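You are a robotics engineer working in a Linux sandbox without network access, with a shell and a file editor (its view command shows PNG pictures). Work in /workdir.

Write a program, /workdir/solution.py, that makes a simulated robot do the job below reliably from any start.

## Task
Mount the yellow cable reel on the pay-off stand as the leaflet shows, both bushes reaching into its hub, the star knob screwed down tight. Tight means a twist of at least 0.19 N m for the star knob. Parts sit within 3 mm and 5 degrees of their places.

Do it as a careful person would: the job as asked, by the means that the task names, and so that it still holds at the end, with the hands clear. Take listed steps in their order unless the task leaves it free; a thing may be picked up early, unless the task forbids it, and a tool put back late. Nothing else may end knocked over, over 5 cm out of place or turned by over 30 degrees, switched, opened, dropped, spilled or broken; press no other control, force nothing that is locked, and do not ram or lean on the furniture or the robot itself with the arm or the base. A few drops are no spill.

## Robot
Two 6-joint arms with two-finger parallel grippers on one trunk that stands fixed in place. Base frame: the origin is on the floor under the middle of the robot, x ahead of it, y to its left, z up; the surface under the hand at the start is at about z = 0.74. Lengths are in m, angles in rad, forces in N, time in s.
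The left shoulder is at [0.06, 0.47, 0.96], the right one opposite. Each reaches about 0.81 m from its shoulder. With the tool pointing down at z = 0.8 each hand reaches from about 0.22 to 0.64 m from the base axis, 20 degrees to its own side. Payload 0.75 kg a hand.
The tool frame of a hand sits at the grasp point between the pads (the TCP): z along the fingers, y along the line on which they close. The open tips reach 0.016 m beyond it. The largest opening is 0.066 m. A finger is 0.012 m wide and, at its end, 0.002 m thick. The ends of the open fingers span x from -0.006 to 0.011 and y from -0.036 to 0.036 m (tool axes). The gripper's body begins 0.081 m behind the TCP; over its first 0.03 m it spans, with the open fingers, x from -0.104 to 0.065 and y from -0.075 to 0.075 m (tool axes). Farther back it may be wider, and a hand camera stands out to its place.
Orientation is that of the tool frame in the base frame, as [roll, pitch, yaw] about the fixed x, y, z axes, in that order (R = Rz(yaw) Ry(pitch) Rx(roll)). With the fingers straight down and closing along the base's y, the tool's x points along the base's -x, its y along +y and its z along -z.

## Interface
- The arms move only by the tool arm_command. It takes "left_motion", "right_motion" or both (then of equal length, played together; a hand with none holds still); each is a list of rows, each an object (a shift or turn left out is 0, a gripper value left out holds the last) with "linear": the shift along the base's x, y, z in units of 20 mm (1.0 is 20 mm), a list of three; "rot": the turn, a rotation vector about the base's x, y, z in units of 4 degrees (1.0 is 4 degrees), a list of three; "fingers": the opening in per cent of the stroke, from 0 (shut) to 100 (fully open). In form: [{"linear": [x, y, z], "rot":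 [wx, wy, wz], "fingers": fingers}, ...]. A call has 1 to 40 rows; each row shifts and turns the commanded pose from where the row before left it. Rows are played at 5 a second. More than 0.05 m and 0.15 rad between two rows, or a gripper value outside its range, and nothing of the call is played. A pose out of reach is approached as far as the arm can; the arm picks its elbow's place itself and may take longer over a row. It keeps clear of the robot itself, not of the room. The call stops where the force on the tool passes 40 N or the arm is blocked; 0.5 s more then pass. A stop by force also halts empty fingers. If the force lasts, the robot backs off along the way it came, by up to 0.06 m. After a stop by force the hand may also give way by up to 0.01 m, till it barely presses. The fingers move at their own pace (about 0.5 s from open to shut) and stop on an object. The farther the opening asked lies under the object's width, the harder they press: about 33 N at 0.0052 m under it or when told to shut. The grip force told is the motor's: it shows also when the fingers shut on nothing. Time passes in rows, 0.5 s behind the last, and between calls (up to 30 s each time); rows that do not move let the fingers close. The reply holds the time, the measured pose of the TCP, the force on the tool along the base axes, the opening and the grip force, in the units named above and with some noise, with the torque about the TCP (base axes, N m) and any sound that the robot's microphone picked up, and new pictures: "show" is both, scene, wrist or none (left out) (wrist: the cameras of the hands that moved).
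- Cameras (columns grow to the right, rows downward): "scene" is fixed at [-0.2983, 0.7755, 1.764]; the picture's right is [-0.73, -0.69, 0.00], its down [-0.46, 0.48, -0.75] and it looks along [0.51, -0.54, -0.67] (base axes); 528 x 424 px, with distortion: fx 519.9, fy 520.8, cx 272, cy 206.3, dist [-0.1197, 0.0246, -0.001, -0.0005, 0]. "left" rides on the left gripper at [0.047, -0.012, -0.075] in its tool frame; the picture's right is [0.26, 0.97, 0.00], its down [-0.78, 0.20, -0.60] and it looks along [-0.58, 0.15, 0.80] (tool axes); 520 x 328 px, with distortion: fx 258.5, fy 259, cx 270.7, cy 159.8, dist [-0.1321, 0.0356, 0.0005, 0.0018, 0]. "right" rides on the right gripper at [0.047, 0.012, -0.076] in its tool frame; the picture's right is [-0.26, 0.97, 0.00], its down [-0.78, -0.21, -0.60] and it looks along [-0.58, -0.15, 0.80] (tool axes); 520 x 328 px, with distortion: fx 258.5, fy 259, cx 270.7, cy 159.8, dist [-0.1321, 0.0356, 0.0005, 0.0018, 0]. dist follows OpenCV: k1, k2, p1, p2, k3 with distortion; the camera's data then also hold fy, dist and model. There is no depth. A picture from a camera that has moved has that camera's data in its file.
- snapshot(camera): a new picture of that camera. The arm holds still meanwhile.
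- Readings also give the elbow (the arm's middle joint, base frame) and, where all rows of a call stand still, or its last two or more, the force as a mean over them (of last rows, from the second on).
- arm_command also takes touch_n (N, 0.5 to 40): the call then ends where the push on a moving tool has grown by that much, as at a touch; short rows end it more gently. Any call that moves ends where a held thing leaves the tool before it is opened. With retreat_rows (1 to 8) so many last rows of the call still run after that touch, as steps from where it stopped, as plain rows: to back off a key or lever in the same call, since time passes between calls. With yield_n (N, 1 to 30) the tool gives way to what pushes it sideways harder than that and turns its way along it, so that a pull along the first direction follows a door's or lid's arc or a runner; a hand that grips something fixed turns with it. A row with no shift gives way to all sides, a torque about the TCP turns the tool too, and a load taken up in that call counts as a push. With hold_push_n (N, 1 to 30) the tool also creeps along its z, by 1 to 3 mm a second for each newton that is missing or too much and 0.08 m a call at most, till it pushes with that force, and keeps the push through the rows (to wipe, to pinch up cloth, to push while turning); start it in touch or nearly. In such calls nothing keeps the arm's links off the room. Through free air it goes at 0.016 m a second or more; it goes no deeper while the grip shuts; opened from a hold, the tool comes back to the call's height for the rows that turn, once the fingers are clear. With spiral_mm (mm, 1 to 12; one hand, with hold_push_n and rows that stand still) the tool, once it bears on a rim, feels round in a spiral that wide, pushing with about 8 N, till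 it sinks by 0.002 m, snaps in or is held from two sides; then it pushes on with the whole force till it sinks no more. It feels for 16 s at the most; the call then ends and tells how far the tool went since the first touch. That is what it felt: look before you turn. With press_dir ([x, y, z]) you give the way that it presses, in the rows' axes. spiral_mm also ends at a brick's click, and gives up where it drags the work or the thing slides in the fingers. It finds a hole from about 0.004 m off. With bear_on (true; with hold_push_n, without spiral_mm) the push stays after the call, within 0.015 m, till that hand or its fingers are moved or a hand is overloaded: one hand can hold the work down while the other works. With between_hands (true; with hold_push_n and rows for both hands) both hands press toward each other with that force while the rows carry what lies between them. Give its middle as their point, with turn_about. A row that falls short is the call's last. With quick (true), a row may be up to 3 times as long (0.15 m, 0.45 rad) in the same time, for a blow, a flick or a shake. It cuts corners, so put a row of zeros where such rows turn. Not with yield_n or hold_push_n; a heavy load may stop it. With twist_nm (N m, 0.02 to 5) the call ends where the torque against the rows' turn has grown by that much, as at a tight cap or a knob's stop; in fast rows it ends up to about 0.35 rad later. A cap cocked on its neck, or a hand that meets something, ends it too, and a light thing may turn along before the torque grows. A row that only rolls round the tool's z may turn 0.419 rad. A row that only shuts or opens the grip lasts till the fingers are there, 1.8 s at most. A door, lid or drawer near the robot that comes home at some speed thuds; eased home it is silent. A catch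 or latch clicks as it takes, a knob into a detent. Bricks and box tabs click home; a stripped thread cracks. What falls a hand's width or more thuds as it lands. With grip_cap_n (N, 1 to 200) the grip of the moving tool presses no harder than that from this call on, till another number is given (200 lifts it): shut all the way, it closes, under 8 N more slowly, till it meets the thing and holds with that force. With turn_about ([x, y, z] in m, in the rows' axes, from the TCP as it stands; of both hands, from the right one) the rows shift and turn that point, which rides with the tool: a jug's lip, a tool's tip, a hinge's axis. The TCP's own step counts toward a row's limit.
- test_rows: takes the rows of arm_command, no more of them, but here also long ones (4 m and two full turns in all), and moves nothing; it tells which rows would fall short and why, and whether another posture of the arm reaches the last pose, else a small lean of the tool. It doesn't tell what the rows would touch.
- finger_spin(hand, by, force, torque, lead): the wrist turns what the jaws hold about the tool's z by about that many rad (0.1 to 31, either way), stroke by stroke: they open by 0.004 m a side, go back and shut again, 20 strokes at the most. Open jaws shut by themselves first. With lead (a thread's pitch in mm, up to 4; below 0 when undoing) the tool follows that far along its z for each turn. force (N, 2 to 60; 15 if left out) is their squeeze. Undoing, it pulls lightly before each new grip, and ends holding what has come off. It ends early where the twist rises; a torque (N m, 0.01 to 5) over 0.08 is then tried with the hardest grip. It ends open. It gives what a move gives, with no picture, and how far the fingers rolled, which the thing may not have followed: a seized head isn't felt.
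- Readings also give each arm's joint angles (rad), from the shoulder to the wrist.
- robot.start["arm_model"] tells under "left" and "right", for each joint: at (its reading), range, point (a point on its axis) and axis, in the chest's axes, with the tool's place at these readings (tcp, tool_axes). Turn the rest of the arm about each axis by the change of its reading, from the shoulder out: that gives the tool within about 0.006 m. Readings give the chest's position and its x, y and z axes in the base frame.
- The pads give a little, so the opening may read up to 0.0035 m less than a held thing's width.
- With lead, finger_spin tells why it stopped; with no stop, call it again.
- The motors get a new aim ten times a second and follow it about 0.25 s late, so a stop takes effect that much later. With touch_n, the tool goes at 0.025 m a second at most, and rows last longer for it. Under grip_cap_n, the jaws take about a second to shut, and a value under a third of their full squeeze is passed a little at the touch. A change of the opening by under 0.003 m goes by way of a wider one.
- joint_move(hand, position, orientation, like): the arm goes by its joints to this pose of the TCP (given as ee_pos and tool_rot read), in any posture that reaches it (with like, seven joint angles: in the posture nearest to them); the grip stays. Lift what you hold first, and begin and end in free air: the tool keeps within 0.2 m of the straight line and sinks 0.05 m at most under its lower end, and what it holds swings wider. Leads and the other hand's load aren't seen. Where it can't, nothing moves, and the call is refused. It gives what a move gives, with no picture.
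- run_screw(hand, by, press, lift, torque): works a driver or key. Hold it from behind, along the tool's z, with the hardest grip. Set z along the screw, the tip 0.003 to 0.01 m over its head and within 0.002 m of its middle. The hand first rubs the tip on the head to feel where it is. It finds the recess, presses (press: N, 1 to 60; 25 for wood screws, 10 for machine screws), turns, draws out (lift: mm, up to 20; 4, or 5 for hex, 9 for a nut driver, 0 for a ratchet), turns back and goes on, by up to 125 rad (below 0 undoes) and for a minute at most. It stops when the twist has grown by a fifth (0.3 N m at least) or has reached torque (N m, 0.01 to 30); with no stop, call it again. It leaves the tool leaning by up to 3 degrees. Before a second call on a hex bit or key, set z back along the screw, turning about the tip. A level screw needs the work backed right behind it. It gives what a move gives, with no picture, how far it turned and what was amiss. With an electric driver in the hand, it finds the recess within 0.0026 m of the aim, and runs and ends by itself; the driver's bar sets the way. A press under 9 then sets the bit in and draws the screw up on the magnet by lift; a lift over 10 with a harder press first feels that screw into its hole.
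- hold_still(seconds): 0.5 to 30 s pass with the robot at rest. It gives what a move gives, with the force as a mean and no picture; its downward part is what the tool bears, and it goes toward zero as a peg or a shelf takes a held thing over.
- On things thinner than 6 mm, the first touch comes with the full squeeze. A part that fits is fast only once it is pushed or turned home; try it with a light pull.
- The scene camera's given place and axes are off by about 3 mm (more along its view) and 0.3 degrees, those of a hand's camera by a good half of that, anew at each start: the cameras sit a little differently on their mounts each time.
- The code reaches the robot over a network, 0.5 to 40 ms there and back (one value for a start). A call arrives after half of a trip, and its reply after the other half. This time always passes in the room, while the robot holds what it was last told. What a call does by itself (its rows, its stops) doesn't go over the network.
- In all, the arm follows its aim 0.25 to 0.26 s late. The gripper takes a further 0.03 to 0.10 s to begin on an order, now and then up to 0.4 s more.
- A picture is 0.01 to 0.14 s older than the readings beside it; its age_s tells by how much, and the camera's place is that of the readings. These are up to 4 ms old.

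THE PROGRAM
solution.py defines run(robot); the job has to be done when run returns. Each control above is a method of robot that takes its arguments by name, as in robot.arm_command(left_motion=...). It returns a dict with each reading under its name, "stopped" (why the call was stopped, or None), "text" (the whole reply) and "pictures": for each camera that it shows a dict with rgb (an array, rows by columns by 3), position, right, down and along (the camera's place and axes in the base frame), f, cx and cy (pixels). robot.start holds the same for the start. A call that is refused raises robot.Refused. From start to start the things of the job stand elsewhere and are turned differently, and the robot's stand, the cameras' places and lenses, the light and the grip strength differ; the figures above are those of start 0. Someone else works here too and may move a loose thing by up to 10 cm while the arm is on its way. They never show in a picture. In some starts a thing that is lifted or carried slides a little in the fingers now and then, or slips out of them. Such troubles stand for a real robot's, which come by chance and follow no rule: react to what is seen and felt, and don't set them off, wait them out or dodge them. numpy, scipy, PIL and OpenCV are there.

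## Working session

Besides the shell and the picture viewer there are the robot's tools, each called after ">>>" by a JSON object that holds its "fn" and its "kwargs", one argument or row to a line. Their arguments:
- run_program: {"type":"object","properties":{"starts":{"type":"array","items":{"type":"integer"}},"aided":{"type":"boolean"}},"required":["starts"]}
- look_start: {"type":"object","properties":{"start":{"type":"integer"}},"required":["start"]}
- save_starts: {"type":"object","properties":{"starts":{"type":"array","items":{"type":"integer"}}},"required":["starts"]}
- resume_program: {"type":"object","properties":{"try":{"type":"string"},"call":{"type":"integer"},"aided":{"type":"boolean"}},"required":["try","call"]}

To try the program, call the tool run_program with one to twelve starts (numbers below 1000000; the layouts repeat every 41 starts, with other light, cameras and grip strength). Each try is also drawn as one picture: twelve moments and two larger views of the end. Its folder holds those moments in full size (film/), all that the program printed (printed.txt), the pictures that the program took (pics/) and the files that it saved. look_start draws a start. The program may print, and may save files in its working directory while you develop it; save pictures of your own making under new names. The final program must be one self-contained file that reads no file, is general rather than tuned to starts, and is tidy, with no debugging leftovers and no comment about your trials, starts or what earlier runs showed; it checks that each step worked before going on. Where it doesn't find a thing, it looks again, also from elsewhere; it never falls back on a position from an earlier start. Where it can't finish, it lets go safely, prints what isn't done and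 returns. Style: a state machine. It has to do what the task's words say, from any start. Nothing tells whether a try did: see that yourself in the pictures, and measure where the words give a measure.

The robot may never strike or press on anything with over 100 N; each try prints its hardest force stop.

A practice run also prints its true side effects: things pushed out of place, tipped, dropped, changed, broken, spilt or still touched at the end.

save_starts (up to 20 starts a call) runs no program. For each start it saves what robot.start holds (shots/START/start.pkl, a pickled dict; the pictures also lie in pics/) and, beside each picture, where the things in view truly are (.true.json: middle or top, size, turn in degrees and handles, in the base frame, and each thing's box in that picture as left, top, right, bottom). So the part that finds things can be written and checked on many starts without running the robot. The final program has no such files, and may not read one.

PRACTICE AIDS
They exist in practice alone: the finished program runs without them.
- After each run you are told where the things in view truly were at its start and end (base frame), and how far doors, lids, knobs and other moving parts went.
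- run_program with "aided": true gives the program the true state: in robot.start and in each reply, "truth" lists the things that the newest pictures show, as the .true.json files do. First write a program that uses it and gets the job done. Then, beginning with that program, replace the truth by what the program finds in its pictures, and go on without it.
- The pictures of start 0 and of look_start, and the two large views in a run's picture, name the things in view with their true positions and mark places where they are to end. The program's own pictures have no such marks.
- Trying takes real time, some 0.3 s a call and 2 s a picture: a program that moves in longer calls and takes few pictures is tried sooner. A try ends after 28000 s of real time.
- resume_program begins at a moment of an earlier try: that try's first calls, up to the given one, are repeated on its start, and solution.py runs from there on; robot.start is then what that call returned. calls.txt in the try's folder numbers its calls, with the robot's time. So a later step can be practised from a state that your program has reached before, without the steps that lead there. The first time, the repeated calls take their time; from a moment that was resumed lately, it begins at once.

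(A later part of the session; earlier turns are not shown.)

```bash
cd /workdir; cat exp_spring.py; cat dev.py; cat build.sh; for d in runs/050_*; do echo == $d; grep -E "TEST (error|ok)" $d/dbg.txt; done
```

```text
RESUME=[]
import random
ST=dict(k=None)
_cmd2=Arm.command
def command2(self,rows,**o):
    if ST['k'] is not None and self is JOB.arm:
        if len(rows)>ST['k']:
            k=ST['k']; ST['k']=None
            rows=[dict(r) for r in rows[:k+1]]; rows[k]['fingers']=100
            _cmd2(self,rows+[{}]*3,**o); self.aim=self.joints; ST['dropped']=True; raise Trouble('TEST DROP')
        ST['k']-=len(rows)
    _cmd2(self,rows,**o)
Arm.command=command2
_ts=Job.thread_spring; _lg=Job.let_go; _search=Job.search
class Done(Exception): pass
def nolet(self,o): raise Done()
def thread_spring(self):
    if 'rnd' not in ST:
        ST['rnd']=r=random.Random(int(self.room.foot[0]*1e7)); ST['drops']=2
        held=self.held; Job.let_go=nolet
        for e in (0,r.choice([5,-5]),r.choice([9,-9,12,-12,15,-15])):
            dbg('TEST error',e); out=heading(self.arm.bearing(self.room.foot))
            self.held=inverse(self.arm.pose)@nudged(self.arm.pose@held,np.r_[0,0,0,out*e*MM])
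            try: _ts(self)
            except Done: dbg('TEST ok, offset %.1f'%(self.offset@out*1e3))
            except Trouble as t: dbg('TEST',t)
            self.robot.snapshot(camera=self.arm.side); dbg('TEST',true_of('spring',self.room.foot),true_of('upper',self.room.foot+.1*UP))
            self.arm.move(raised(self.arm.pose,HOVER+5*MM-self.held_height()),0.03,free=False)
            if not self.holds(): break
        self.held=held; Job.let_go=_lg; self.offset=np.zeros(3); self.check_hold()
    if ST['drops']:
        ST['drops']-=1; r=ST['rnd']; back=heading(self.arm.bearing(self.room.foot)+np.pi+r.uniform(-1,1))*r.choice([.03,.05,.08,.13,.18])
        goal=nudged(self.over_spindle(CARRY),np.r_[0,0,0,back])
        self.arm.move(self.over_spindle(CARRY),0.1); self.arm.move(goal,0.1); ST['k']=0; self.arm.move(goal,0.1)
    return _ts(self)
Job.thread_spring=thread_spring
def search2(self):
    if ST.pop('dropped',0):
        self.robot.hold_still(seconds=2); self.look_at(self.arm,self.room.foot,0.42,0,-5)
        c=[t for t in self.robot.truth if 'spring' in t['name']] or [t for t in self.robot.snapshot(camera='scene')['truth'] if 'spring' in t['name']]
        dbg('TEST lies',c and (c[0]['centre'],c[0]['tilt'],c[0]['yaw']),'foot',self.room.foot.round(3))
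        if c:
            STATE[0]='oracle'; self.part.pose=None; ok=self.examine(np.array(c[0]['centre'])); dbg('TEST examine',ok); self.part.lifted=True
            self.part.pose=raised(self.room.stand,0.115)
    return _search(self)
Job.search=search2
_choose=Job.choose
Job.choose=lambda self: None if self.next_part is self.knob else _choose(self)


# ================================================================ development harness
import re, pickle, sys, traceback, builtins, time
np.set_printoptions(linewidth=200,suppress=True)
LOG=[]; CHECK={}; DBG=open('dbg.txt','w')
def dbg(*a): builtins.print(*a,file=DBG,flush=True)
def print(*a): builtins.print(*a); dbg('PRINT',*a)
class Spy:
    def __init__(s,r): s.r=r; s.start=r.start; s.Refused=r.Refused; s.n=0; s.t=0; s.truth=[]; s.f=open('replies.txt','w')
    def __getattr__(s,k):
        def call(**kw):
            x=getattr(s.r,k)(**kw); s.n+=1
            s.t=x.get('t',s.t)
            if x.get('pictures'): s.truth=x.get('truth',[])
            opts={a:(len(b) if 'motion' in a else b) for a,b in kw.items()}; side='left' if 'left_motion' in kw else 'right'
            s.f.write(f'--- {s.n} {k} {opts}\n'+' | '.join(l for l in x.get('text','').split('\n') if not l.startswith(('chest','truth','left' if side=='right' else 'right')) and 'elbow' not in l)[:900]+'\n'); s.f.flush()
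            if x.get('stopped'): dbg('   [stop %d] %s'%(s.n,x['stopped']))
            extra={a:b for a,b in x.items() if not a.startswith(('left','right','chest','stop')) and a not in('t','stopped','text','pictures','truth','taken')}
            if extra: dbg('   [%d]'%s.n,extra)
            return x
        return call
NAMES={id(DISC):'disc',id(NECK_UP_BUSH):'lower',id(NECK_DOWN_BUSH):'upper',id(REEL):'reel',id(SPRING):'spring',id(KNOB):'knob',id(HUB_UP_KNOB):'knob'}
def true_of(n,near):
    c=[t for t in JOB.robot.truth if t['name'].split()[-1]==('bush' if n in('lower','upper') else n)]
    if not c: return ''
    t=min(c,key=lambda t:np.linalg.norm(np.array(t['centre'])-near)); return 'true %s t%s y%s'%(t['centre'],t['tilt'],t['yaw'])
_align=align
def align(view,shape,guess,spread,spans,hidden=None,bearing=0.0):
    f=_align(view,shape,guess,spread,spans,hidden,bearing)
    who=sys._getframe(1).f_code.co_name; who2=sys._getframe(2).f_code.co_name
    if who in('locate','fit_stand'): who=who2
    if who not in('measure_mount','<listcomp>','confirm','refined'):
        n=NAMES.get(id(shape),'stand'); e=step_between(guess,f.pose); S=JOB.room.stand
        rel=(f.position-(S[:3,3] if S is not None else 0))*1e3
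        if who!='calibrate' and not(who=='watch' and spans[0]==8) and not(who=='find_on_spindle' and f.support<.4):
            dbg('    %d %s %s s%.2f n%d d%s r%s at%s tilt%.1f'%(JOB.robot.n,who,n,f.support,f.count,(e[3:]*1e3).round(1),np.degrees(e[:3]).round(1),rel.round(1),tilt_of(f.pose)/DEG),true_of(n,f.position) if n!='stand' else '')
        if hasattr(view,'entry'): view.entry['fits'].append(dict(who=who,n=n,guess=guess,pose=f.pose,support=f.support,cam=view.pose,tool=view.tool))
    return f
_look=Arm.look
def look(self):
    v=_look(self)
    v.entry=dict(call=JOB.robot.n,state=STATE[0],png=cv2.imencode('.png',v.rgb.astype(np.uint8))[1],focal=v.focal,centre=v.centre,dist=v.dist,pose=v.pose,tool=v.tool,opening=v.opening,side=self.side,joints=v.joints,fits=[],truth=JOB.robot.truth,other=[(a.pose,a.opening) for a in JOB.arms if a is not self][0]); LOG.append(v.entry); return v
Arm.look=look
STATE=['']
def snapshot(j):
    ai=lambda a:j.arms.index(a); P=j.plan
    return dict(arms=[dict(errors=a.errors,mount_shift=a.mount_shift.copy(),mount_information=a.mount_information.copy(),aim=a.aim,laden=a.laden,told_mount=a.told_mount,chain=dict(a.chain.__dict__)) for a in j.arms],
        stand=j.room.stand,leaflet=j.room.leaflet,top=None if j.room.table_top is None else np.packbits(j.room.table_top),parts=[(None if p.pose is None else p.pose.copy(),p.mounted) for p in j.room.parts],flipped=[p.upside_down for p in j.room.parts],arm=ai(j.arm),held=j.held,
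        plan=P and (j.room.parts.index(P.part),P.grip.cost,ai(P.grip.arm),P.grip.lean,P.grip.yaw,P.stop,P.stop_yaw),strokes=j.strokes and (ai(j.strokes.arm),*j.strokes[1:]))
def restore(j,c):
    for a,d in zip(j.arms,c['arms']):
        d=dict(d); a.chain.__dict__.update(d.pop('chain')); a.__dict__.update(d)
    j.room.calibration.stand=c['stand']; j.room.leaflet=c['leaflet']; j.room.table_top=np.unpackbits(c['top']).reshape(len(MAP_X),-1)>0
    for p,(q,m) in zip(j.room.parts,c['parts']): p.pose,p.mounted=q,m
    j.arm=j.arms[c['arm']]; j.held=c['held']; P=c['plan']; S=c['strokes']
    j.plan=P and Plan(j.room.parts[P[0]],Grip(P[1],j.arms[P[2]],P[3],P[4]),P[5],P[6]); j.strokes=S and Strokes(j.arms[S[0]],*S[1:])
def wrap(name):
    f=getattr(Job,name)
    def g(self,*a,**k):
        STATE[0]=name; CHECK[self.robot.n,name]=snapshot(self)
        dbg('%d t%.0f %s'%(self.robot.n,self.robot.t,name.upper()))
        r=f(self,*a,**k)
        if name=='choose' and self.plan:
            P=self.plan; dbg('    plan',P.part.name,P.grip.arm.side,'lean',round(P.grip.lean/DEG),'turn',round((P.grip.yaw-P.grip.arm.bearing(P.part.pose[:3,3]))/DEG),'cost %.1f'%P.grip.cost,'at',P.part.pose[:3,3].round(3),'stop',None if P.stop is None else (P.stop[:3,3].round(3),round(tilt_of(P.stop)/DEG),round((P.stop_yaw-P.grip.arm.bearing(P.stop[:3,3]))/DEG)))
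        if name=='survey': dbg('    stand',self.room.foot.round(4),[np.degrees(a.errors[:6]).round(1) for a in self.arms],[None if p.pose is None else p.pose[:2,3].round(3) for p in self.room.parts])
        return r
    setattr(Job,name,g)
for _n in 'calibrate survey search choose approach pick put_down carry thread thread_spring seat_reel jiggle check judge start_knob try_knob screw tighten inspect recover give_up'.split(): wrap(_n)
_fis=fit_in_space
def fit_in_space(views,body,place):
    t0=time.time(); p,s=_fis(views,body,place); m=body.middle(p)
    dbg('    %d SPACE %s%s n%d s%.2f t%.0f at%s %.0fs'%(JOB.robot.n,NAMES[id(body)],'^'*(body is HUB_UP_KNOB),len(views),s,tilt_of(p)/DEG,m.round(3),time.time()-t0),true_of(NAMES[id(body)],m))
    return p,s
_command=Arm.command
def command(self,rows,**o):
    _command(self,rows,**o); j=JOB; fr=[sys._getframe(k).f_code.co_name for k in range(1,5)]
    if STATE[0] in('thread','thread_spring','start_knob','try_knob','put_down','seat_reel') and self is j.arm and j.held is not None and ('lower_to' in fr or 'hold_push_n' in o or o=={} and fr[0]=='follow' and fr[1]=='start_knob'):
        dbg('    %d held at'%j.robot.n,((j.held_pose()[:3,3]-j.room.foot)*1e3).round(1),'F',self.force,'off',(j.offset*1e3).round(1))
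    if STATE[0]=='screw' and 'twist_nm' in o or STATE[0]=='tighten' and fr[1]=='tighten':
        dbg('    %d turn %d w%.1f F'%(j.robot.n,j.hand_turn()/DEG,self.opening*1e3),self.force,'M',self.torque)
    if STATE[0]=='pick' and 'grip_cap_n' in o:
        dbg('    %d grip w%.1f F'%(j.robot.n,self.opening*1e3),self.force)
Arm.command=command
def run(robot):
    global JOB
    spy=Spy(robot); chosen=None
    for path,n,name,then in RESUME:
        t=float(re.search(r'--- %d .*\nt: ([0-9.]+)'%n,open(f'/workdir/runs/{path}/replies.txt').read()).group(1))
        if abs(t-robot.start.get('t',-9))<2.5: chosen=path,n,name,then
    if chosen:
        path,n,name,then=chosen; s=int(path.split('start')[1]); spy.n=n; spy.t=robot.start['t']
        spy.start=pickle.load(open(f'/workdir/runs/{path}/log.pkl','rb')).get('start') or pickle.load(open(f'/workdir/shots/{s%41}/start.pkl','rb'))
    else: assert robot.start['t']<1,robot.start['t']
    JOB=Job.__new__(Job); JOB.robot=spy; JOB.room=Room(Calibration([]),[]); JOB.__init__(spy); state=JOB.calibrate
    if chosen:
        restore(JOB,pickle.load(open(f'/workdir/runs/{path}/log.pkl','rb'))['check'][n,name]); state=getattr(JOB,then)
        for a in JOB.arms: a.take(robot.start)
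    try:
        JOB.run(state)
        dbg('end t%.0f'%spy.t,[(t['name'].split()[-1],t['centre'],t['tilt']) for t in spy.snapshot(camera='scene').get('truth',[])])
    finally: pickle.dump(dict(log=LOG,check=CHECK,start={k:spy.start[k] for k in spy.start if k not in('pictures','truth')}|dict(pictures={k:spy.start['pictures'][k] for k in('left','right')})),open('log.pkl','wb'))
cat src/[1-7]*.py dev.py exp.py > solution.py
== runs/050_start287
TEST error 0
TEST ok, offset -1.1
TEST error 5
TEST ok, offset -6.1
TEST error -9
TEST ok, offset 7.0
== runs/050_start290
TEST error 0
TEST ok, offset -0.5
TEST error 5
TEST ok, offset -5.7
TEST error -9
TEST ok, offset 7.0
== runs/050_start296
TEST error 0
TEST ok, offset -1.5
TEST error 5
TEST ok, offset -4.7
TEST error 12
TEST ok, offset 10.6
== runs/050_start301
TEST error 0
TEST ok, offset -0.9
TEST error -5
TEST ok, offset 4.5
TEST error 9
TEST ok, offset 14.2
== runs/050_start305
TEST error 0
TEST ok, offset -2.6
TEST error 5
TEST ok, offset -6.9
TEST error -12
TEST ok, offset 8.9
== runs/050_start311
TEST error 0
TEST ok, offset -1.5
TEST error 5
TEST ok, offset -5.9
TEST error -15
TEST ok, offset 12.7
== runs/050_start320
TEST error 0
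TEST ok, offset -3.4
TEST error 5
TEST ok, offset -6.2
TEST error -12
TEST ok, offset 8.3
== runs/050_start324
TEST error 0
TEST ok, offset -1.6
TEST error 5
TEST ok, offset -6.7
TEST error -15
== runs/050_start327
TEST error 0
TEST ok, offset -2.7
TEST error -5
TEST ok, offset 1.7
TEST error 12
TEST ok, offset 11.1
== runs/050_start39
TEST error 0
TEST ok, offset 0.4
TEST error -5
TEST ok, offset 5.3
TEST error 12
TEST ok, offset 11.8
```

```bash
cd /workdir; for s in 296 301 39 324; do echo == $s; awk '/TEST error/{n++} n==3{print}' runs/050_start$s/dbg.txt | head -24 | cut -c1-200; done; echo; awk '/TEST error/{n++} n>=1&&n<3{print}' runs/050_start296/dbg.txt | cut -c1-200
```

```text
== 296
TEST error 12
237 t351 THREAD_SPRING
    242 held at [ -1.3   1.7 150.4] F [0.2 0.7 5.3] off [0. 0. 0.]
    243 held at [  0.4   3.5 150.4] F [-4.4 -8.6 13.2] off [0. 0. 0.]
    250 held at [ -0.5  -0.9 142.1] F [0.7 1.1 1.3] off [4.  6.9 0. ]
    251 held at [ -1.    2.2 135.1] F [ -5.6 -11.    0.6] off [4.  6.9 0. ]
    252 held at [ -5.5  -4.6 122. ] F [ 4.5  8.6 -1.3] off [4.  6.9 0. ]
    256 held at [ -1.6  -1.  120.4] F [0.  1.  1.8] off [5.3 9.2 0. ]
TEST ok, offset 10.6
TEST true [0.384, 0.1, 0.872] t1 y-12.0 true [0.397, 0.12, 0.843] t180 y-92.0
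PRINT Trouble: TEST DROP.
261 t381 RECOVER
264 t384 CHECK
    267 watch stand s1.00 n78 d[-2.3  2.1  1.9] r[ 0. -0.  0.] at[ 0.6 -0.5 -0.6] tilt0.0 
    270 watch stand s1.00 n73 d[-1.  -2.1  1.5] r[-0.   0.  -0.1] at[ 0.5  0.7 -0.7] tilt0.0 
PRINT The spring is not on the spindle.
TEST lies ([0.383, 0.087, 0.855], 68, -8.0) foot [0.398 0.121 0.74 ]
    280 SPACE spring n3 s0.33 t72 at[0.391 0.088 0.866] 2s true [0.383, 0.087, 0.855] t68 y-8.0
TEST examine False
280 t415 SEARCH
    291 SPACE spring n3 s0.44 t93 at[0.335 0.123 0.838] 1s true [0.383, 0.087, 0.855] t68 y-8.0
    298 SPACE spring n3 s0.01 t90 at[0.56  0.147 0.73 ] 1s true [0.383, 0.087, 0.855] t68 y-8.0
    319 SPACE spring n3 s0.32 t81 at[0.622 0.204 0.776] 1s true [0.383, 0.087, 0.855] t68 y-8.0
    325 SPACE spring n3 s0.26 t33 at[0.625 0.238 0.771] 1s true [0.383, 0.087, 0.855] t68 y-8.0
== 301
TEST error 9
214 t298 THREAD_SPRING
    220 held at [  1.8   2.8 151. ] F [0.3 0.4 8.7] off [0. 0. 0.]
    226 held at [ -0.3  -1.9 138.4] F [0.4 0.7 3. ] off [4.2 6.8 0. ]
    227 held at [  0.6  -1.7 132.7] F [-4.2 -7.8  3.3] off [4.2 6.8 0. ]
    228 held at [ -2.6 -11.5 118.7] F [ 5.5  8.1 -3. ] off [4.2 6.8 0. ]
    232 held at [ -0.9   0.1 116.4] F [0.  0.6 2.8] off [ 7.4 12.1  0. ]
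TEST ok, offset 14.2
TEST true [0.384, 0.049, 0.868] t1 y61.0 true [0.397, 0.07, 0.843] t180 y-25.0
PRINT Trouble: TEST DROP.
237 t327 RECOVER
TEST lies ([0.24, -0.109, 0.753], 90, -101.0) foot [0.393 0.071 0.74 ]
    249 SPACE spring n3 s0.43 t18 at[ 0.235 -0.114  0.753] 1s true [0.24, -0.109, 0.753] t90 y-101.0
TEST examine False
249 t344 SEARCH
    260 SPACE spring n3 s0.24 t21 at[0.308 0.162 0.749] 1s true [0.24, -0.109, 0.753] t90 y-101.0
    268 SPACE spring n3 s0.29 t77 at[0.377 0.157 0.747] 1s true [0.24, -0.109, 0.753] t90 y-101.0
    289 SPACE spring n3 s0.27 t71 at[0.396 0.175 0.773] 1s true [0.24, -0.109, 0.753] t90 y-101.0
    297 SPACE spring n3 s0.42 t18 at[ 0.239 -0.108  0.747] 1s true [0.24, -0.109, 0.753] t90 y-101.0
    331 SPACE spring n3 s0.26 t38 at[0.581 0.26  0.739] 1s true [0.24, -0.109, 0.753] t90 y-101.0
PRINT The spring is nowhere to be seen.
331 t479 GIVE_UP
PRINT Not done: spring, star knob.
end t482 [('reel', [0.397, 0.07, 0.812], 0), ('spring', [0.24, -0.109, 0.753], 90), ('knob', [0.218, 0.01, 0.752], 0)]
== 39
TEST error 12
264 t368 THREAD_SPRING
    268 held at [  0.6   1.2 150.3] F [ 0.3 -0.3  5.9] off [0. 0. 0.]
    269 held at [  2.2   2.8 150.1] F [-4.5 -4.9 13.6] off [0. 0. 0.]
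    274 held at [  0.4   0.4 141. ] F [0.8 0.4 2.5] off [5.3 6.  0. ]
    275 held at [  1.5   0.2 135.2] F [-7.1 -8.1  0.9] off [5.3 6.  0. ]
    276 held at [ -5.6  -6.8 120.9] F [ 6.3  6.7 -1.9] off [5.3 6.  0. ]
    280 held at [ -0.1  -0.9 115.1] F [0.1 0.6 1.9] off [7.9 8.8 0. ]
TEST ok, offset 11.8
TEST true [0.485, 0.0, 0.868] t4 y12.0 true [0.497, 0.02, 0.843] t180 y-71.0
   [285] {'heard': 'thud'}
PRINT Trouble: TEST DROP.
285 t397 RECOVER
TEST lies ([0.282, -0.057, 0.751], 180, 180.0) foot [0.498 0.021 0.74 ]
    297 SPACE spring n3 s0.83 t4 at[ 0.283 -0.055  0.753] 1s true [0.282, -0.057, 0.751] t180 y180.0
TEST examine True
297 t414 SEARCH
    307 SPACE spring n3 s0.86 t6 at[ 0.283 -0.055  0.753] 1s true [0.282, -0.057, 0.751] t180 y180.0
307 t432 CHOOSE
    plan spring left lean 30 turn -20 cost 5.5 at [ 0.283 -0.055  0.74 ] stop None
307 t432 APPROACH
    311 approach spring s0.84 n56 d[ 0.1 -1.6 -0.6] r[-0.  -0.1 -0. ] at[-214.8  -76.6   -0.6] tilt0.1 true [0.282, -0.057, 0.751] t180 y180.0
311 t443 PICK
    315 grip w26.7 F [-1.9  3.7  2. ]
== 324
TEST error -15
237 t338 THREAD_SPRING
    243 held at [  3.2   1.  145.6] F [ 7.9  7.4 12.8] off [0. 0. 0.]
    250 held at [ -1.2  -1.4 137.8] F [0.2 0.5 4. ] off [5.2 6.1 0. ]
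    251 held at [ -1.8  -2.1 136. ] F [-12.3 -13.6   4.5] off [5.2 6.1 0. ]
    252 held at [ -2.3  -3.  134.3] F [7.2 8.2 1.4] off [5.2 6.1 0. ]
   [stop 256] stopped in row 6 (right hand): the force on the tool changed by as much as was asked; the commanded pose now lies on the row's line, as far along as the tool got
    256 held at [  0.1  -0.1 133.3] F [-2.3 -1.7  4.1] off [7.3 8.5 0. ]
   [stop 257] stopped in row 5 (right hand): it sank and bears again, or is held from two sides; the commanded pose is now the measured one
   [257] {'the right tool went since the first touch': [-0.0013, -0.0014, -0.0075]}
    257 held at [ -1.   -1.1 125.5] F [-0.8  1.  -1.3] off [7.3 8.5 0. ]
TEST the spring is caught on the spindle
TEST true [0.398, -0.079, 0.877] t13 y-57.0 true [0.397, -0.08, 0.843] t180 y-119.0
PRINT Trouble: TEST DROP.
262 t386 RECOVER
TEST lies ([0.279, -0.405, 0.753], 90, -131.0) foot [ 0.394 -0.081  0.74 ]
    275 SPACE spring n3 s0.52 t17 at[ 0.276 -0.409  0.751] 1s true [0.279, -0.405, 0.753] t90 y-131.0
TEST examine False
275 t403 SEARCH
    285 SPACE spring n3 s0.51 t17 at[ 0.276 -0.409  0.752] 1s true [0.279, -0.405, 0.753] t90 y-131.0
    292 SPACE spring n3 s0.02 t72 at[ 0.559 -0.086  0.729] 1s true [0.279, -0.405, 0.753] t90 y-131.0
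    313 SPACE spring n3 s0.02 t71 at[ 0.558 -0.081  0.727] 1s true [0.279, -0.405, 0.753] t90 y-131.0
    348 SPACE spring n3 s0.33 t78 at[0.618 0.02  0.776] 1s true [0.279, -0.405, 0.753] t90 y-131.0
PRINT The spring is nowhere to be seen.

TEST error 0
208 t310 THREAD_SPRING
    214 held at [ -0.4  -0.5 138.7] F [0.6 0.5 2.3] off [0. 0. 0.]
    215 held at [  1.6   3.3 134.1] F [ -5.7 -10.8   1.2] off [0. 0. 0.]
    216 held at [ -0.   -0.7 124.7] F [ 9.  15.2 -1.2] off [0. 0. 0.]
    220 held at [  0.4   0.  129.8] F [-2.1 -3.3  9.1] off [-0.8 -1.3  0. ]
   [stop 221] stopped in row 5 (right hand): it sank and bears again, or is held from two sides; the commanded pose is now the measured one
   [221] {'the right tool went since the first touch': [-0.0001, -0.0002, -0.015]}
    221 held at [  0.   -0.2 114.6] F [-3.4 -5.7  3.9] off [-0.8 -1.3  0. ]
TEST ok, offset -1.5
TEST true [0.397, 0.121, 0.866] t1 y-14.0 true [0.397, 0.12, 0.843] t180 y-92.0
TEST error 5
223 t332 THREAD_SPRING
    228 held at [  0.3   1.6 150. ] F [1.1 2.3 5.7] off [0. 0. 0.]
    229 held at [  0.6   0.8 139.4] F [ 0.2 -0.6  2.5] off [0. 0. 0.]
    230 held at [  2.7   4.  129.2] F [-3.7 -7.8  1. ] off [0. 0. 0.]
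    231 held at [  2.7   3.7 126. ] F [ 4.3  8.  -2. ] off [0. 0. 0.]
    235 held at [  0.6  -0.3 122.5] F [ 0.  -0.7  2.2] off [-2.3 -4.1  0. ]
TEST ok, offset -4.7
TEST true [0.397, 0.12, 0.874] t1 y-13.0 true [0.397, 0.12, 0.843] t180 y-92.0
```

```bash
cd /workdir; cat src/10_base.py | sed -n 1,60p; cat src/30_shapes.py
```

```text
"""Mount the cable reel on its pay-off stand and screw the star knob tight.

The leaflet's order on the spindle, from below: cork disc, bush with its neck up, reel, bush with
its neck down, spring, star knob. Things are found in the hands' pictures by their colours and then
measured by fitting their outlines; pictures of the stand also calibrate both arms. One hand carries
each part onto the spindle while the other watches from the side. Job is the state machine.
"""
from collections import namedtuple
from functools import partial
from itertools import islice, product, takewhile

import cv2
import numpy as np
from scipy.ndimage import gaussian_filter1d

MM = 1e-3
DEG = np.pi / 180
UP = np.array([0.0, 0.0, 1.0])
TABLE_Z = 0.74


# ---------------------------------------------------------------- poses

def rotation(vector):
    return cv2.Rodrigues(np.asarray(vector, float))[0]


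def rotation_vector(matrix):
    skew = 0.5 * (matrix - matrix.T)[[2, 0, 1], [1, 2, 0]]
    sine, cosine = np.linalg.norm(skew), 0.5 * (np.trace(matrix) - 1)
    if cosine < -0.99:
        return cv2.Rodrigues(np.ascontiguousarray(matrix))[0].ravel()
    return skew * np.arctan2(sine, cosine) / max(sine, 1e-12)


def make_pose(position=(0, 0, 0), axes=np.eye(3)):
    """A 4 x 4 pose; the axes (columns) are made exactly orthonormal."""
    u, _, v = np.linalg.svd(axes)
    pose = np.eye(4)
    pose[:3, :3], pose[:3, 3] = u @ v, position
    return pose


def upright(position, yaw=0.0):
    return make_pose(position, rotation(UP * yaw))


def inverse(pose):
    return np.linalg.inv(pose)


def apply(pose, points):
    return np.asarray(points) @ pose[:3, :3].T + pose[:3, 3]


def nudged(pose, step):
    """The pose turned by step[:3] about its own origin and shifted by step[3:]."""
    out = pose.copy()
    out[:3, :3] = rotation(step[:3]) @ pose[:3, :3]
    out[:3, 3] += step[3:]

# ---------------------------------------------------------------- shapes

def ring(radius, height, count):
    """Points and tangents of a level circle, counter-clockwise from above."""
    angle = np.arange(count) * 2 * np.pi / count
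    return heading(angle) * radius + UP * height, heading(angle + np.pi / 2)


def segment(start, end, count):
    start, end = np.array(start, float), np.array(end, float)
    share = (np.arange(count)[:, None] + 1) / (count + 1)
    return start + share * (end - start), np.tile((end - start) / np.linalg.norm(end - start), (count, 1))


def joined(pieces):
    """One outline from pieces (points, tangents, signal)."""
    return (np.vstack([p[0] for p in pieces]), np.vstack([p[1] for p in pieces]),
            np.vstack([np.tile(p[2], (len(p[0]), 1)) for p in pieces]))


def outside(*excesses):
    """Distance from a convex solid, given how far a point lies beyond its square sets of faces."""
    excess = np.array(excesses)
    return np.linalg.norm(np.maximum(excess, 0), axis=0) + np.minimum(excess.max(0), 0)


ANY = np.zeros(3)
BRIGHT = np.ones(3) / 3
GREEN = np.array([-1.0, 1.0, 0.0])
RED = np.array([1.0, -1.0, 0.0])
COLD = np.array([-1.0, 0.0, 1.0])


class Stand:
    """The pay-off stand; its origin lies on the table under the spindle."""
    half, plate, collar, shoulder, top = 99.4 * MM, 10 * MM, 20 * MM, 130 * MM, 151 * MM
    margin, contrast, roughness, pale = 2 * MM, 0.03, 0.0, False

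    def __init__(self, bare, signal):
        self.bare, self.signal = bare, signal

    def outline(self, eye):
        pieces = []
        for k in range(4):
            out, side = heading(k * np.pi / 2), heading((k + 1) * np.pi / 2)
            middle = out * self.half + UP * (0 if eye @ out > self.half + 3 * MM else self.plate)
            pieces.append((*segment(middle - side * 0.096, middle + side * 0.096, 36), self.signal))
        if self.bare:
            pieces.append((*ring(29.8 * MM, self.collar, 40), ANY))
        return joined(pieces)


class Leaflet:
    """The leaflet on its easel; its origin is the middle of its front edge, x points behind it."""
    half, depth, height, lean = 210 * MM, 193 * MM, 265 * MM, 30 * DEG

    @classmethod
    def distance(cls, points):
        x, y, z = np.moveaxis(points, -1, 0)
        front = np.maximum(z * np.sin(cls.lean) - x * np.cos(cls.lean), z - cls.height)
        return outside(np.maximum(front, x - cls.depth), np.abs(y) - cls.half)


class Fingers:
    """The outer contour of both fingertips, in the tool frame."""
    margin, contrast, roughness, pale = 0.0, 0.08, 0.0, False
    lines = np.array([[(-21.0, 5.25, -40), (-1.06, -0.17, 15.95)],
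                      [(-1.06, -0.17, 15.95), (8.44, -0.17, 15.95)],
                      [(8.44, 2.78, 15.95), (15.92, 17.39, -20)]]) * MM

    def __init__(self, opening):
        self.opening = opening

    def outline(self, eye):
        pieces = []
        for side in (1, -1):
            for line, count in zip((self.lines + [0, self.opening / 2, 0]) * [1, side, 1], (14, 5, 14)):
                pieces.append((*segment(*line[::-side], count), -BRIGHT))
        return joined(pieces)


class Body:
    """A round part, made of tubes (inner radius, outer radius, bottom, top), all in mm.

    edges (radius, height, signal) are circles that show wherever they are in sight; rims are
    circles that show only against the background; face is the pair of radii between which its
    material shows from above. The origin is the middle of the underside.
    """
    margin, contrast, roughness = 1.5 * MM, 0.025, 0.0
    symmetry = 0.0

    def __init__(self, material, face, tubes, edges, rims):
        self.material, self.face, self.tubes = material, np.array(face) * MM, np.array(tubes) * MM
        self.radius, self.height = self.tubes[:, 1].max(), self.tubes[:, 3].max()
        self.pale = material == "white"
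        pieces = [(*self.circle(r * MM, z * MM), signal) for r, z, signal in [*edges, *rims]]
        self.curves = joined(pieces)
        self.is_rim = np.arange(len(self.curves[0])) >= sum(len(p[0]) for p in pieces[:len(edges)])

    def circle(self, radius, height):
        return ring(radius, height, int(24 + radius / MM))

    def spread(self, tilt, *shifts):
        """The spread of a pose, from that of its tilt in degrees and of its shifts in mm."""
        return np.r_[tilt * DEG, tilt * DEG, 0.1 if self.symmetry else tilt * DEG, np.array(shifts) * MM]

    def middle(self, pose):
        return apply(pose, UP * self.height / 2)

    def lowest(self, pose):
        """The height of the body's lowest point above the table."""
        corners = self.tubes[:, 2:] * pose[2, 2] - self.tubes[:, [1]] * np.sin(tilt_of(pose))
        return pose[2, 3] + corners.min() - TABLE_Z

    def distance_from_axis(self, points):
        return np.linalg.norm(points[..., :2], axis=-1)

    def contains(self, points, grow=0.0):
        r, z = self.distance_from_axis(points), points[..., 2]
        inside = np.zeros(r.shape, bool)
        for inner, outer, bottom, top in self.tubes:
            inside |= (r > inner - grow) & (r < outer + grow) & (z > bottom - grow) & (z < top + grow)
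        return inside

    def crossings(self, eye, points, grow):
        """Whether each line of sight meets the body before, and beyond, its point."""
        sight = eye - points
        length = np.linalg.norm(sight, axis=-1, keepdims=True)
        sight = sight / length
        nearest = ((UP * self.height / 2 - points) * sight).sum(-1, keepdims=True)
        way = nearest + np.linspace(-1, 1, 60) * (np.hypot(self.radius, self.height / 2) + abs(grow))
        inside = self.contains(points[..., None, :] + way[..., None] * sight[..., None, :], grow)
        return (inside & (way > 0) & (way < length)).any(-1), (inside & (way <= 0)).any(-1)

    def outline(self, eye):
        points, tangents, signal = self.curves
        before, beyond = self.crossings(eye, points, -0.3 * MM)
        seen = ~before & ~(beyond & self.is_rim)
        return points[seen], (tangents * np.sign(eye[2] - points[:, 2:]))[seen], signal[seen]


class StarBody(Body):
    """A body whose widest tube has six lobes, one of them along x."""
    symmetry = np.pi / 3
    core, lobe = 17 * MM, 1.64 * MM

    def dent(self, points):
        angle = np.arctan2(points[..., 1], points[..., 0])
        return self.lobe * (1 - np.cos(6 * angle)) * (np.linalg.norm(points[..., :2], axis=-1) > self.core)

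    def circle(self, radius, height):
        points = ring(radius, height, 72 if radius > self.core else 30)[0]
        points[:, :2] *= 1 - self.dent(points)[:, None] / radius
        tangents = np.roll(points, -1, 0) - np.roll(points, 1, 0)
        return points, tangents / np.linalg.norm(tangents, axis=1)[:, None]

    def distance_from_axis(self, points):
        return super().distance_from_axis(points) + self.dent(points)


class CoilBody(Body):
    """A spring: bare steel shows by its cold colour, along its sides too."""
    contrast, roughness = 0.008, 1.2 * MM

    def outline(self, eye):
        side = heading(np.arctan2(eye[1], eye[0]) + np.pi / 2) * self.radius
        low, high = UP * 2 * MM, UP * (self.height - 2 * MM)
        flanks = [(*segment(side + low, side + high, 5), COLD), (*segment(high - side, low - side, 5), COLD)]
        pieces = [super().outline(eye)] + [joined(flanks)] * int(np.linalg.norm(eye[:2]) > 0.4 * eye[2])
        return tuple(np.vstack(column) for column in zip(*pieces))


DISC = Body("cork", (11, 26), [(8.7, 28, 0, 9)], [(28, 9, ANY), (8.7, 9, ANY)], [(28, 0, ANY)])
NECK_UP_BUSH = Body("white", (11, 23), [(8.5, 26, 0, 9.8), (8.5, 14.1, 0, 21.5), (8.5, 13.1, 0, 24)],
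                    [(26, 9.8, ANY), (8.5, 24, ANY), (13.1, 24, ANY), (14.1, 9.8, ANY)], [(26, 0, ANY)])
NECK_DOWN_BUSH = Body("white", (11, 23), [(8.5, 26, 14.4, 24), (8.5, 14.1, 0, 24)],
                      [(26, 24, ANY), (8.5, 24, ANY)], [(26, 14.4, ANY)])
REEL = Body("black", (0, 78),
            [(46, 82, 62, 66), (46, 70, 0, 66), (46, 82, 0, 4), (15.1, 46, 31.7, 34.3), (15.1, 18.8, 0, 66)],
            [(82, 62, ANY), (46, 66, ANY), (18.8, 66, ANY), (15.1, 66, ANY)], [(82, 66, ANY), (82, 0, ANY)])
SPRING = CoilBody("steel", (0, 12), [(10.3, 13.6, 3, 19), (10.3, 10.4, 0, 22)],
                  [(13.6, 19, COLD)], [(13.6, 3, COLD)])
KNOB = StarBody("red", (7, 20), [(5.35, 24.4, 10.2, 22.6), (5.35, 15, 0, 24)],
                [(5.35, 24, -BRIGHT)], [(24.4, 22.6, RED), (24.4, 10.2, RED)])
HUB_UP_KNOB = StarBody("red", (7, 20), [(5.35, 24.4, 1.4, 13.8), (5.35, 15, 0, 24)],
                       [(5.35, 24, -BRIGHT), (15, 24, ANY)], [(24.4, 13.8, RED), (24.4, 1.4, RED)])
```

```bash
cd /workdir; diff -r src_047 src | grep -v "^[0-9]" | head -190; grep -n "spring" runs/048_start39/printed.txt | head
```

```text
diff -r src_047/70_job.py src/70_job.py
< HOVER = Stand.top + 6 * MM
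< REEL_RELEASE = 57 * MM
---
> # Heights of a held part's underside: over the stud's tip, round the stud, and of the reel when let go.
> HOVER, ON_STUD, REEL_RELEASE = Stand.top + 6 * MM, Stand.top - 13 * MM, 57 * MM
>     the spring      carry -> thread_spring -> check
<         spread = body.spread(4, 3, 3, 3)
<         fit = align(view, body, self.arm.pose @ self.held, spread, (8, 5, 3, 2, 1.5, 1.5))
---
>         guess, spread = self.arm.pose @ self.held, body.spread(4, 3, 3, 3)
>         fit = align(view, body, guess, spread, (8, 5, 3, 2, 1.5, 1.5))
<             wide = align(view, body, self.arm.pose @ self.held, 2 * spread, (22, 14, 8, 5, 3, 2, 1.5))
---
>             wide = align(view, body, guess, 2 * spread, (22, 14, 8, 5, 3, 2, 1.5))
>         if body is SPRING:
>             # Its ragged outline tells the direction in which it lies, but not its distance or tilt.
>             expected, seen = body.middle(guess) - view.eye, body.middle(fit.pose) - view.eye
>             fit.pose = nudged(guess, np.r_[0, 0, 0, seen * (seen @ expected) / (seen @ seen) - expected])
<             return seat if spring_seated(view, seat) else raised(self.room.stand, Stand.shoulder)
---
>             return seat if spring_seated(view, seat) else None
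<             if body is SPRING:
<                 return
>     def centre_on_stud(self):
>         """Push the held spring to both ends of its play; tells whether it is round the stud."""
>         outward, ends = heading(self.arm.bearing(self.room.foot)), []
>         for way in (outward, -outward):
>             self.arm.command([{}] * 10, hold_push_n=3, press_dir=way.tolist())
>             self.check_hold()
>             ends.append((self.held_pose()[:3, 3] - self.room.foot) @ outward)
>         self.offset = self.offset - np.mean(ends) * outward
>         return ends[0] - ends[1] < 18 * MM
> 
<         """Look for a part that is not where it was: round the hand first, then all over the table."""
<         part, near = self.part, [*self.arm.pose[:2, 3], TABLE_Z]
---
>         """Look for a part that is not where it was: round its last place first, then all over the table."""
>         part = self.part
>         near = [*(self.arm.pose if part.pose is None else part.pose)[:2, 3], TABLE_Z]
<         return self.start_knob if self.part is self.knob else self.thread
---
>         return {KNOB: self.start_knob, SPRING: self.thread_spring}.get(self.part.body, self.thread)
<             self.arm.settle(self.over_spindle(138 * MM), 0.8 * MM, 3 * MM, self.held, tries=3)
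---
>             self.arm.settle(self.over_spindle(ON_STUD), 0.8 * MM, 3 * MM, self.held, tries=3)
>     def thread_spring(self):
>         """Bring the spring, which does not stand out from the spindle, to its seat by feel."""
>         arm = self.arm
>         for shift in (0.0, 8 * MM, -8 * MM):
>             self.offset = shift * heading(arm.bearing(self.room.foot))
>             arm.settle(self.over_spindle(HOVER), 0.8 * MM, 2 * MM, self.held)
>             if self.lower_to(ON_STUD) and self.centre_on_stud():
>                 break
>             arm.move(raised(arm.pose, HOVER + 3 * MM - self.held_height()), 0.025, free=False)
>         else:
>             raise Trouble("the spring does not go over the stud")
>         arm.settle(self.over_spindle(ON_STUD), 0.8 * MM, 3 * MM, self.held, tries=3)
>         if not self.lower_to(self.release_height()):
>             self.feel_for_bore()
>         if self.held_height() > Stand.shoulder - 5 * MM:
>             raise Trouble("the spring is caught on the spindle")
>         self.let_go(self.part.opening)
>         return self.check
> 
<         """Look for the part on the spindle."""
---
>         """Look for the part on the spindle, with the other hand too if need be."""
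<         self.park(self.arm)
<         part.pose = self.find_on_spindle(part)
<         if part.pose is None:
<             print(f"The {part.name} is not on the spindle.")
<             return self.search
<         return self.judge
---
>         for arm in (self.arm, self.watcher):
>             self.arm = arm
>             self.park(arm)
>             pose = self.find_on_spindle(part)
>             if pose is not None:
>                 part.pose = pose
>                 return self.judge
>         print(f"The {part.name} is not on the spindle.")
>         return self.search
<         elif part.body is NECK_DOWN_BUSH and height < self.reel.seat + REEL.height + 2 * MM:
---
>         elif part.body is NECK_DOWN_BUSH and height < self.reel.seat + REEL.height + 2 * MM and self.setbacks < 4:
<         """Move the reel to and fro by its flange, so that the upper bush drops into its hub."""
---
>         """Move the reel to and fro by its flange, farther each time, so that the upper bush drops into its hub."""
>         sway = min(5 + 1.5 * self.setbacks, 8) * MM
>         self.setbacks += 1
<             arm.move(nudged(middle, np.r_[0, 0, 0, heading(angle) * 3 * MM]), 0.008, free=False)
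---
>             arm.move(nudged(middle, np.r_[0, 0, 0, heading(angle) * sway]), 0.008, free=False)
8:The spring is stuck above its seat.
9:Trouble: the spring is not where it was.
10:The spring is stuck above its seat.
11:Trouble: the spring is not where it was.
12:The spring is stuck above its seat.
13:Trouble: the spring is not where it was.
14:The spring is stuck above its seat.
15:Trouble: the spring is not where it was.
16:The spring is stuck above its seat.
17:Trouble: the spring is not where it was.
```

```bash
cd /workdir; cat src/50_arm.py
```

```text
# ---------------------------------------------------------------- arms

class Trouble(Exception):
    """A step did not come out as planned."""


class Chain:
    """The six joints of an arm, from the model that the robot gives."""

    def __init__(self, model, chest):
        self.used = [i for i, axis in enumerate(model["axis"]) if np.linalg.norm(axis) > 0.5]
        axes = np.array(model["axis"])[self.used] @ chest[:3, :3].T
        self.axes = axes / np.linalg.norm(axes, axis=1)[:, None]
        self.points = apply(chest, np.array(model["point"])[self.used])
        self.at = np.array(model["at"])[self.used]
        self.home = chest @ make_pose(model["tcp"], np.array(model["tool_axes"]).T)
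        self.low, self.high = np.array(model["range"])[self.used].T
        self.shoulder = self.points[1]

    def forward(self, joints):
        """The tool's pose and the Jacobian (turn, then shift) at these joint angles."""
        turn, shift = np.eye(3), np.zeros(3)
        axes, points = np.empty((6, 3)), np.empty((6, 3))
        for i, change in enumerate(joints - self.at):
            axes[i], points[i] = turn @ self.axes[i], turn @ self.points[i] + shift
            turn = turn @ rotation(self.axes[i] * change)
            shift = points[i] - turn @ self.points[i]
        pose = np.eye(4)
        pose[:3, :3], pose[:3, 3] = turn @ self.home[:3, :3], turn @ self.home[:3, 3] + shift
        return pose, np.vstack([axes.T, np.cross(axes, pose[:3, 3] - points).T])

    def solve(self, goal, joints):
        """Joint angles near the given ones that reach the goal, or None."""
        for _ in range(30):
            pose, jacobian = self.forward(joints)
            miss = step_between(pose, goal)
            if np.abs(miss).max() < 1e-6:
                return joints
            step = np.linalg.solve(jacobian.T @ jacobian + 1e-7 * np.eye(6), jacobian.T @ miss)
            joints = joints + step * min(1.0, 0.4 / np.abs(step).max())
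            joints[2] = max(joints[2], ELBOW_STRAIGHT + 0.01)
        return None


ELBOW_STRAIGHT = 0.197
# Friction holds each joint back from its command by about this much.
DEAD_BAND = np.array([0.10, 0.75, 0.40, 0.12, 0.15, 0.14]) * DEG
# How far off the readings may be: joints, camera turn and shift, foot of the arm.
ERROR_SPREAD = np.r_[np.array([2, 1, 1, 3, 3, 2]) * DEG, [0.3 * DEG] * 3, [0.7 * MM] * 3, [3 * MM] * 3]
# An upward force on the tool beyond this is more than the joints' friction.
BEARING_FORCE = 6
FULL_OPENING = 66 * MM
WRIST = np.array([0, 0, -0.2])
ROW_TIME, ROW_SHIFT, ROW_TURN = 0.2, 0.049, 0.148
PATH_TURN = 0.13


def rows_for(step):
    """The fewest equal rows that make this turn and shift."""
    count = int(max(np.linalg.norm(step[:3]) / ROW_TURN, np.linalg.norm(step[3:]) / ROW_SHIFT)) + 1
    return [{"linear": (step[3:] / count / 0.02).tolist(), "rot": (step[:3] / count / (4 * DEG)).tolist()}] * count


def line(start, goal, speed):
    """Poses, one a row, that lead straight to the goal at about this speed (m/s)."""
    step = step_between(start, goal)
    count = int(max(np.linalg.norm(step[3:]) / (speed * ROW_TIME), np.linalg.norm(step[:3]) / PATH_TURN)) + 1
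    return [nudged(start, step * (k + 1) / count) for k in range(count)]


def finger_row(opening):
    return {"fingers": 100 * min(opening / FULL_OPENING, 1.0)}


class HandView(View):
    """A picture from a hand, with the readings that go with it."""

    def __init__(self, picture, arm):
        super().__init__(picture, None, opening=arm.opening)
        self.arm, self.joints = arm, arm.joints
        self.place()

    def place(self):
        """Put the camera where the present calibration has it."""
        self.pose = self.arm.camera_at(self.joints, self.arm.errors)
        self.tool = self.arm.tool_at(self.joints, self.arm.errors)

    def shift(self, correction):
        self.pose, self.tool = correction @ self.pose, correction @ self.tool


class Arm:
    """One arm. All poses are true ones: the readings corrected by the estimated errors."""

    def __init__(self, robot, side):
        self.robot, self.side = robot, side
        start = robot.start
        chest = make_pose(start["chest position"], np.array(start["chest axes"]).T)
        self.chain = Chain(start["arm_model"][side], chest)
        self.errors = np.zeros(len(ERROR_SPREAD))
        self.take(start)
        self.aim = self.joints
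        self.told_mount = inverse(self.chain.forward(self.joints)[0]) @ camera_pose(start["pictures"][side])
        self.mount_information = np.eye(3) / (2 * MM) ** 2
        self.mount_shift = np.zeros(3)
        self.measure_mount(start["pictures"][side])
        self.laden = False

    def take(self, reply):
        """Store a reply's readings; the joints are refined from the finer tool pose."""
        roll, pitch, yaw = reply[self.side + "_tool_rot"]
        axes = rotation(UP * yaw) @ rotation([0, pitch, 0]) @ rotation([roll, 0, 0])
        told = np.array(reply[self.side + "_joint angles"])[self.chain.used]
        self.joints = self.refined(told, make_pose(reply[self.side + "_ee_pos"], axes))
        self.opening = reply[self.side + "_gripper_width"]
        self.force = np.array(reply[self.side + "_ft_force"])
        self.torque = np.array(reply[self.side + "_torque"])
        self.stopped = reply["stopped"]

    def refined(self, joints, told_pose):
        pose, jacobian = self.chain.forward(joints)
        weight = np.array([0.3, 0.3, 0.3, 1, 1, 1])
        a, b = jacobian * weight[:, None], step_between(pose, told_pose) * weight
        return joints + np.linalg.solve(a.T @ a + 1e-4 * np.eye(6), a.T @ b)

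    def tool_at(self, joints, errors):
        return nudged(self.chain.forward(joints + errors[:6])[0], np.r_[0, 0, 0, errors[12:]])

    def camera_at(self, joints, errors):
        mount = nudged(self.told_mount, errors[6:12] + np.r_[0, 0, 0, self.mount_shift])
        return self.tool_at(joints, errors) @ mount

    @property
    def pose(self):
        return self.tool_at(self.joints, self.errors)

    @property
    def band(self):
        return DEAD_BAND * [1, 1.35 if self.laden else 1, 1, 1, 1, 1]

    def lead(self):
        """How far the joints' command is ahead of them, as far as friction can account for it."""
        return np.clip(self.aim - self.joints, -self.band, self.band)

    def joints_for(self, goal, near):
        """The joint readings at which the tool is truly at the goal, or None."""
        joints = self.chain.solve(nudged(goal, np.r_[0, 0, 0, -self.errors[12:]]), near + self.errors[:6])
        return None if joints is None else joints - self.errors[:6]

    def bearing(self, point):
        offset = np.asarray(point)[:2] - self.chain.shoulder[:2]
        return np.arctan2(offset[1], offset[0])

    def radius(self, points):
        return level_distance(points, self.chain.shoulder)

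    def stretch(self, goal):
        return np.linalg.norm(apply(goal, WRIST) - self.chain.shoulder)

    def reaches(self, goal, bend=25 * DEG):
        """Whether the goal is reached with a bent elbow and the wrist clear of its limits."""
        if not 0.2 < self.stretch(goal) < 0.61:
            return False
        wrist = apply(goal, WRIST)
        waist = self.bearing(wrist) * self.chain.axes[0, 2]
        roll = wrapped(yaw_of(goal) + np.pi - self.bearing(wrist))
        joints = self.joints_for(goal, np.array([waist, 0.4, 1.4, 0, 1.2, -roll * self.chain.axes[0, 2]]))
        return (joints is not None and joints[2] > ELBOW_STRAIGHT + bend and joints[4] > 0.3
                and abs(joints[3]) < 1.4 and np.all(joints > self.chain.low + 0.1)
                and np.all(joints < self.chain.high - 0.1))

    def command(self, rows, **options):
        self.take(self.robot.arm_command(**{self.side + "_motion": rows}, **options))
        if self.stopped or "hold_push_n" in options:
            self.aim = self.joints

    def follow(self, path, rest=0, fingers=None, free=True, **options):
        """Play tool poses, one a row, leading each joint by its dead band.

        In free air a stop is a trouble, and what the arm misses is made up for in its next
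        move; against something (free is False) neither holds.
        """
        start, joints, aim = self.joints, self.joints, self.aim
        lag, sense = self.lead(), np.zeros(6)
        rows = [] if fingers is None else [finger_row(fingers)]
        for goal in path:
            ahead = self.joints_for(goal, joints)
            if ahead is None:
                raise Trouble(f"the {self.side} hand cannot reach a pose on its way")
            sense = np.where(np.abs(ahead - joints) > 0.03 * DEG, np.sign(ahead - joints), sense)
            joints, before = ahead, self.chain.forward(aim)[0]
            aim = ahead + np.where(sense == 0, lag, sense * self.band)
            rows += rows_for(step_between(before, self.chain.forward(aim)[0]))
        rows += [{}] * rest
        for first in range(0, len(rows), 40):
            self.command(rows[first:first + 40], **options)
            if self.stopped and free:
                raise Trouble(f"the {self.side} arm was stopped: {self.stopped}")
            if self.stopped:
                return
        self.aim = aim
        if free:
            moved = self.joints - start
            lag = np.where(sense == 0, np.sign(moved), sense) * self.band
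            self.aim = self.joints + np.where(np.abs(moved) > 0.1 * DEG, lag, self.lead())

    def move(self, goal, speed, **options):
        self.follow(line(self.pose, goal, speed), **options)

    def rise(self, goal, speed):
        """Lift the tool to the goal; where the arm is too short for that, it leans outward."""
        outward = np.r_[heading(self.bearing(goal[:3, 3]) - np.pi / 2) * DEG, 0, 0, 0]
        goals = [nudged(goal, outward * lean) for lean in range(30)]
        self.move(next((pose for pose in goals if self.stretch(pose) < 0.598), goal), speed)

    def settle(self, goal, within, slack, held=np.eye(4), tries=5):
        """Correct until the tool, or the pose held in it, is within and slack of its goal.

        within counts sideways and slack in height. The shoulder and the elbow stick most,
        so they are left alone where the other joints will do; a laden shoulder is never raised.
        """
        allowed = np.r_[[1.2 * DEG] * 3, within, within, slack]
        weight = np.array([1, 1, 1, 3, 3, 1])
        for _ in range(tries):
            now = self.pose
            miss = step_between(now @ held, goal @ held) / allowed
            if max(np.linalg.norm(miss[:3]), np.linalg.norm(miss[3:5]), abs(miss[5])) < 1:
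                return
            jacobian = self.chain.forward(self.joints + self.errors[:6])[1]
            jacobian[3:] += np.cross(jacobian[:3].T, now[:3, :3] @ held[:3, 3]).T
            jacobian = jacobian / allowed[:, None]
            for used in ([0, 3, 4, 5], [0, 2, 3, 4, 5], [0, 1, 2, 3, 4, 5]):
                step = np.zeros(6)
                step[used] = np.linalg.lstsq(jacobian[:, used] * weight[:, None], miss * weight, rcond=None)[0]
                if step[1] >= 0 or not self.laden:
                    change = step
                if np.abs(miss - jacobian @ change).max() < 0.6:
                    break
            self.follow([self.tool_at(self.joints + 0.8 * change, self.errors)], rest=1)

    def ease_off(self):
        """Raise the command bit by bit while the fingertips bear on something."""
        for _ in range(4):
            if self.force[2] > BEARING_FORCE:
                self.command(rows_for(np.r_[0, 0, 0, 1.5 * MM * UP]) + [{}])

    def grip(self, opening, **options):
        self.command([finger_row(opening)], **options)

    def look(self):
        """A picture from this hand at rest."""
        reply = self.robot.arm_command(**{self.side + "_motion": [{}]}, show="wrist")
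        self.take(reply)
        picture = reply["pictures"].get(self.side) or self.robot.snapshot(camera=self.side)["pictures"][self.side]
        if self.opening > FULL_OPENING - 2 * MM:
            self.measure_mount(picture)
        return HandView(picture, self)

    def measure_mount(self, picture):
        """Find how the camera sits on its mount from the open fingers in its picture."""
        view = View(picture, nudged(self.told_mount, np.r_[0, 0, 0, self.mount_shift]))
        known = np.trace(self.mount_information) > 1e8
        spans = (2.5, 1.5) if known else (16, 10, 6, 3, 1.5)
        fit = align(view, Fingers(self.opening), np.eye(4), [1e-6] * 3 + [3 * MM] * 3, spans)
        if fit.support > 0.6:
            self.mount_information += fit.information[3:, 3:]
            self.mount_shift -= np.linalg.solve(self.mount_information, fit.information[3:, 3:] @ fit.position)
```

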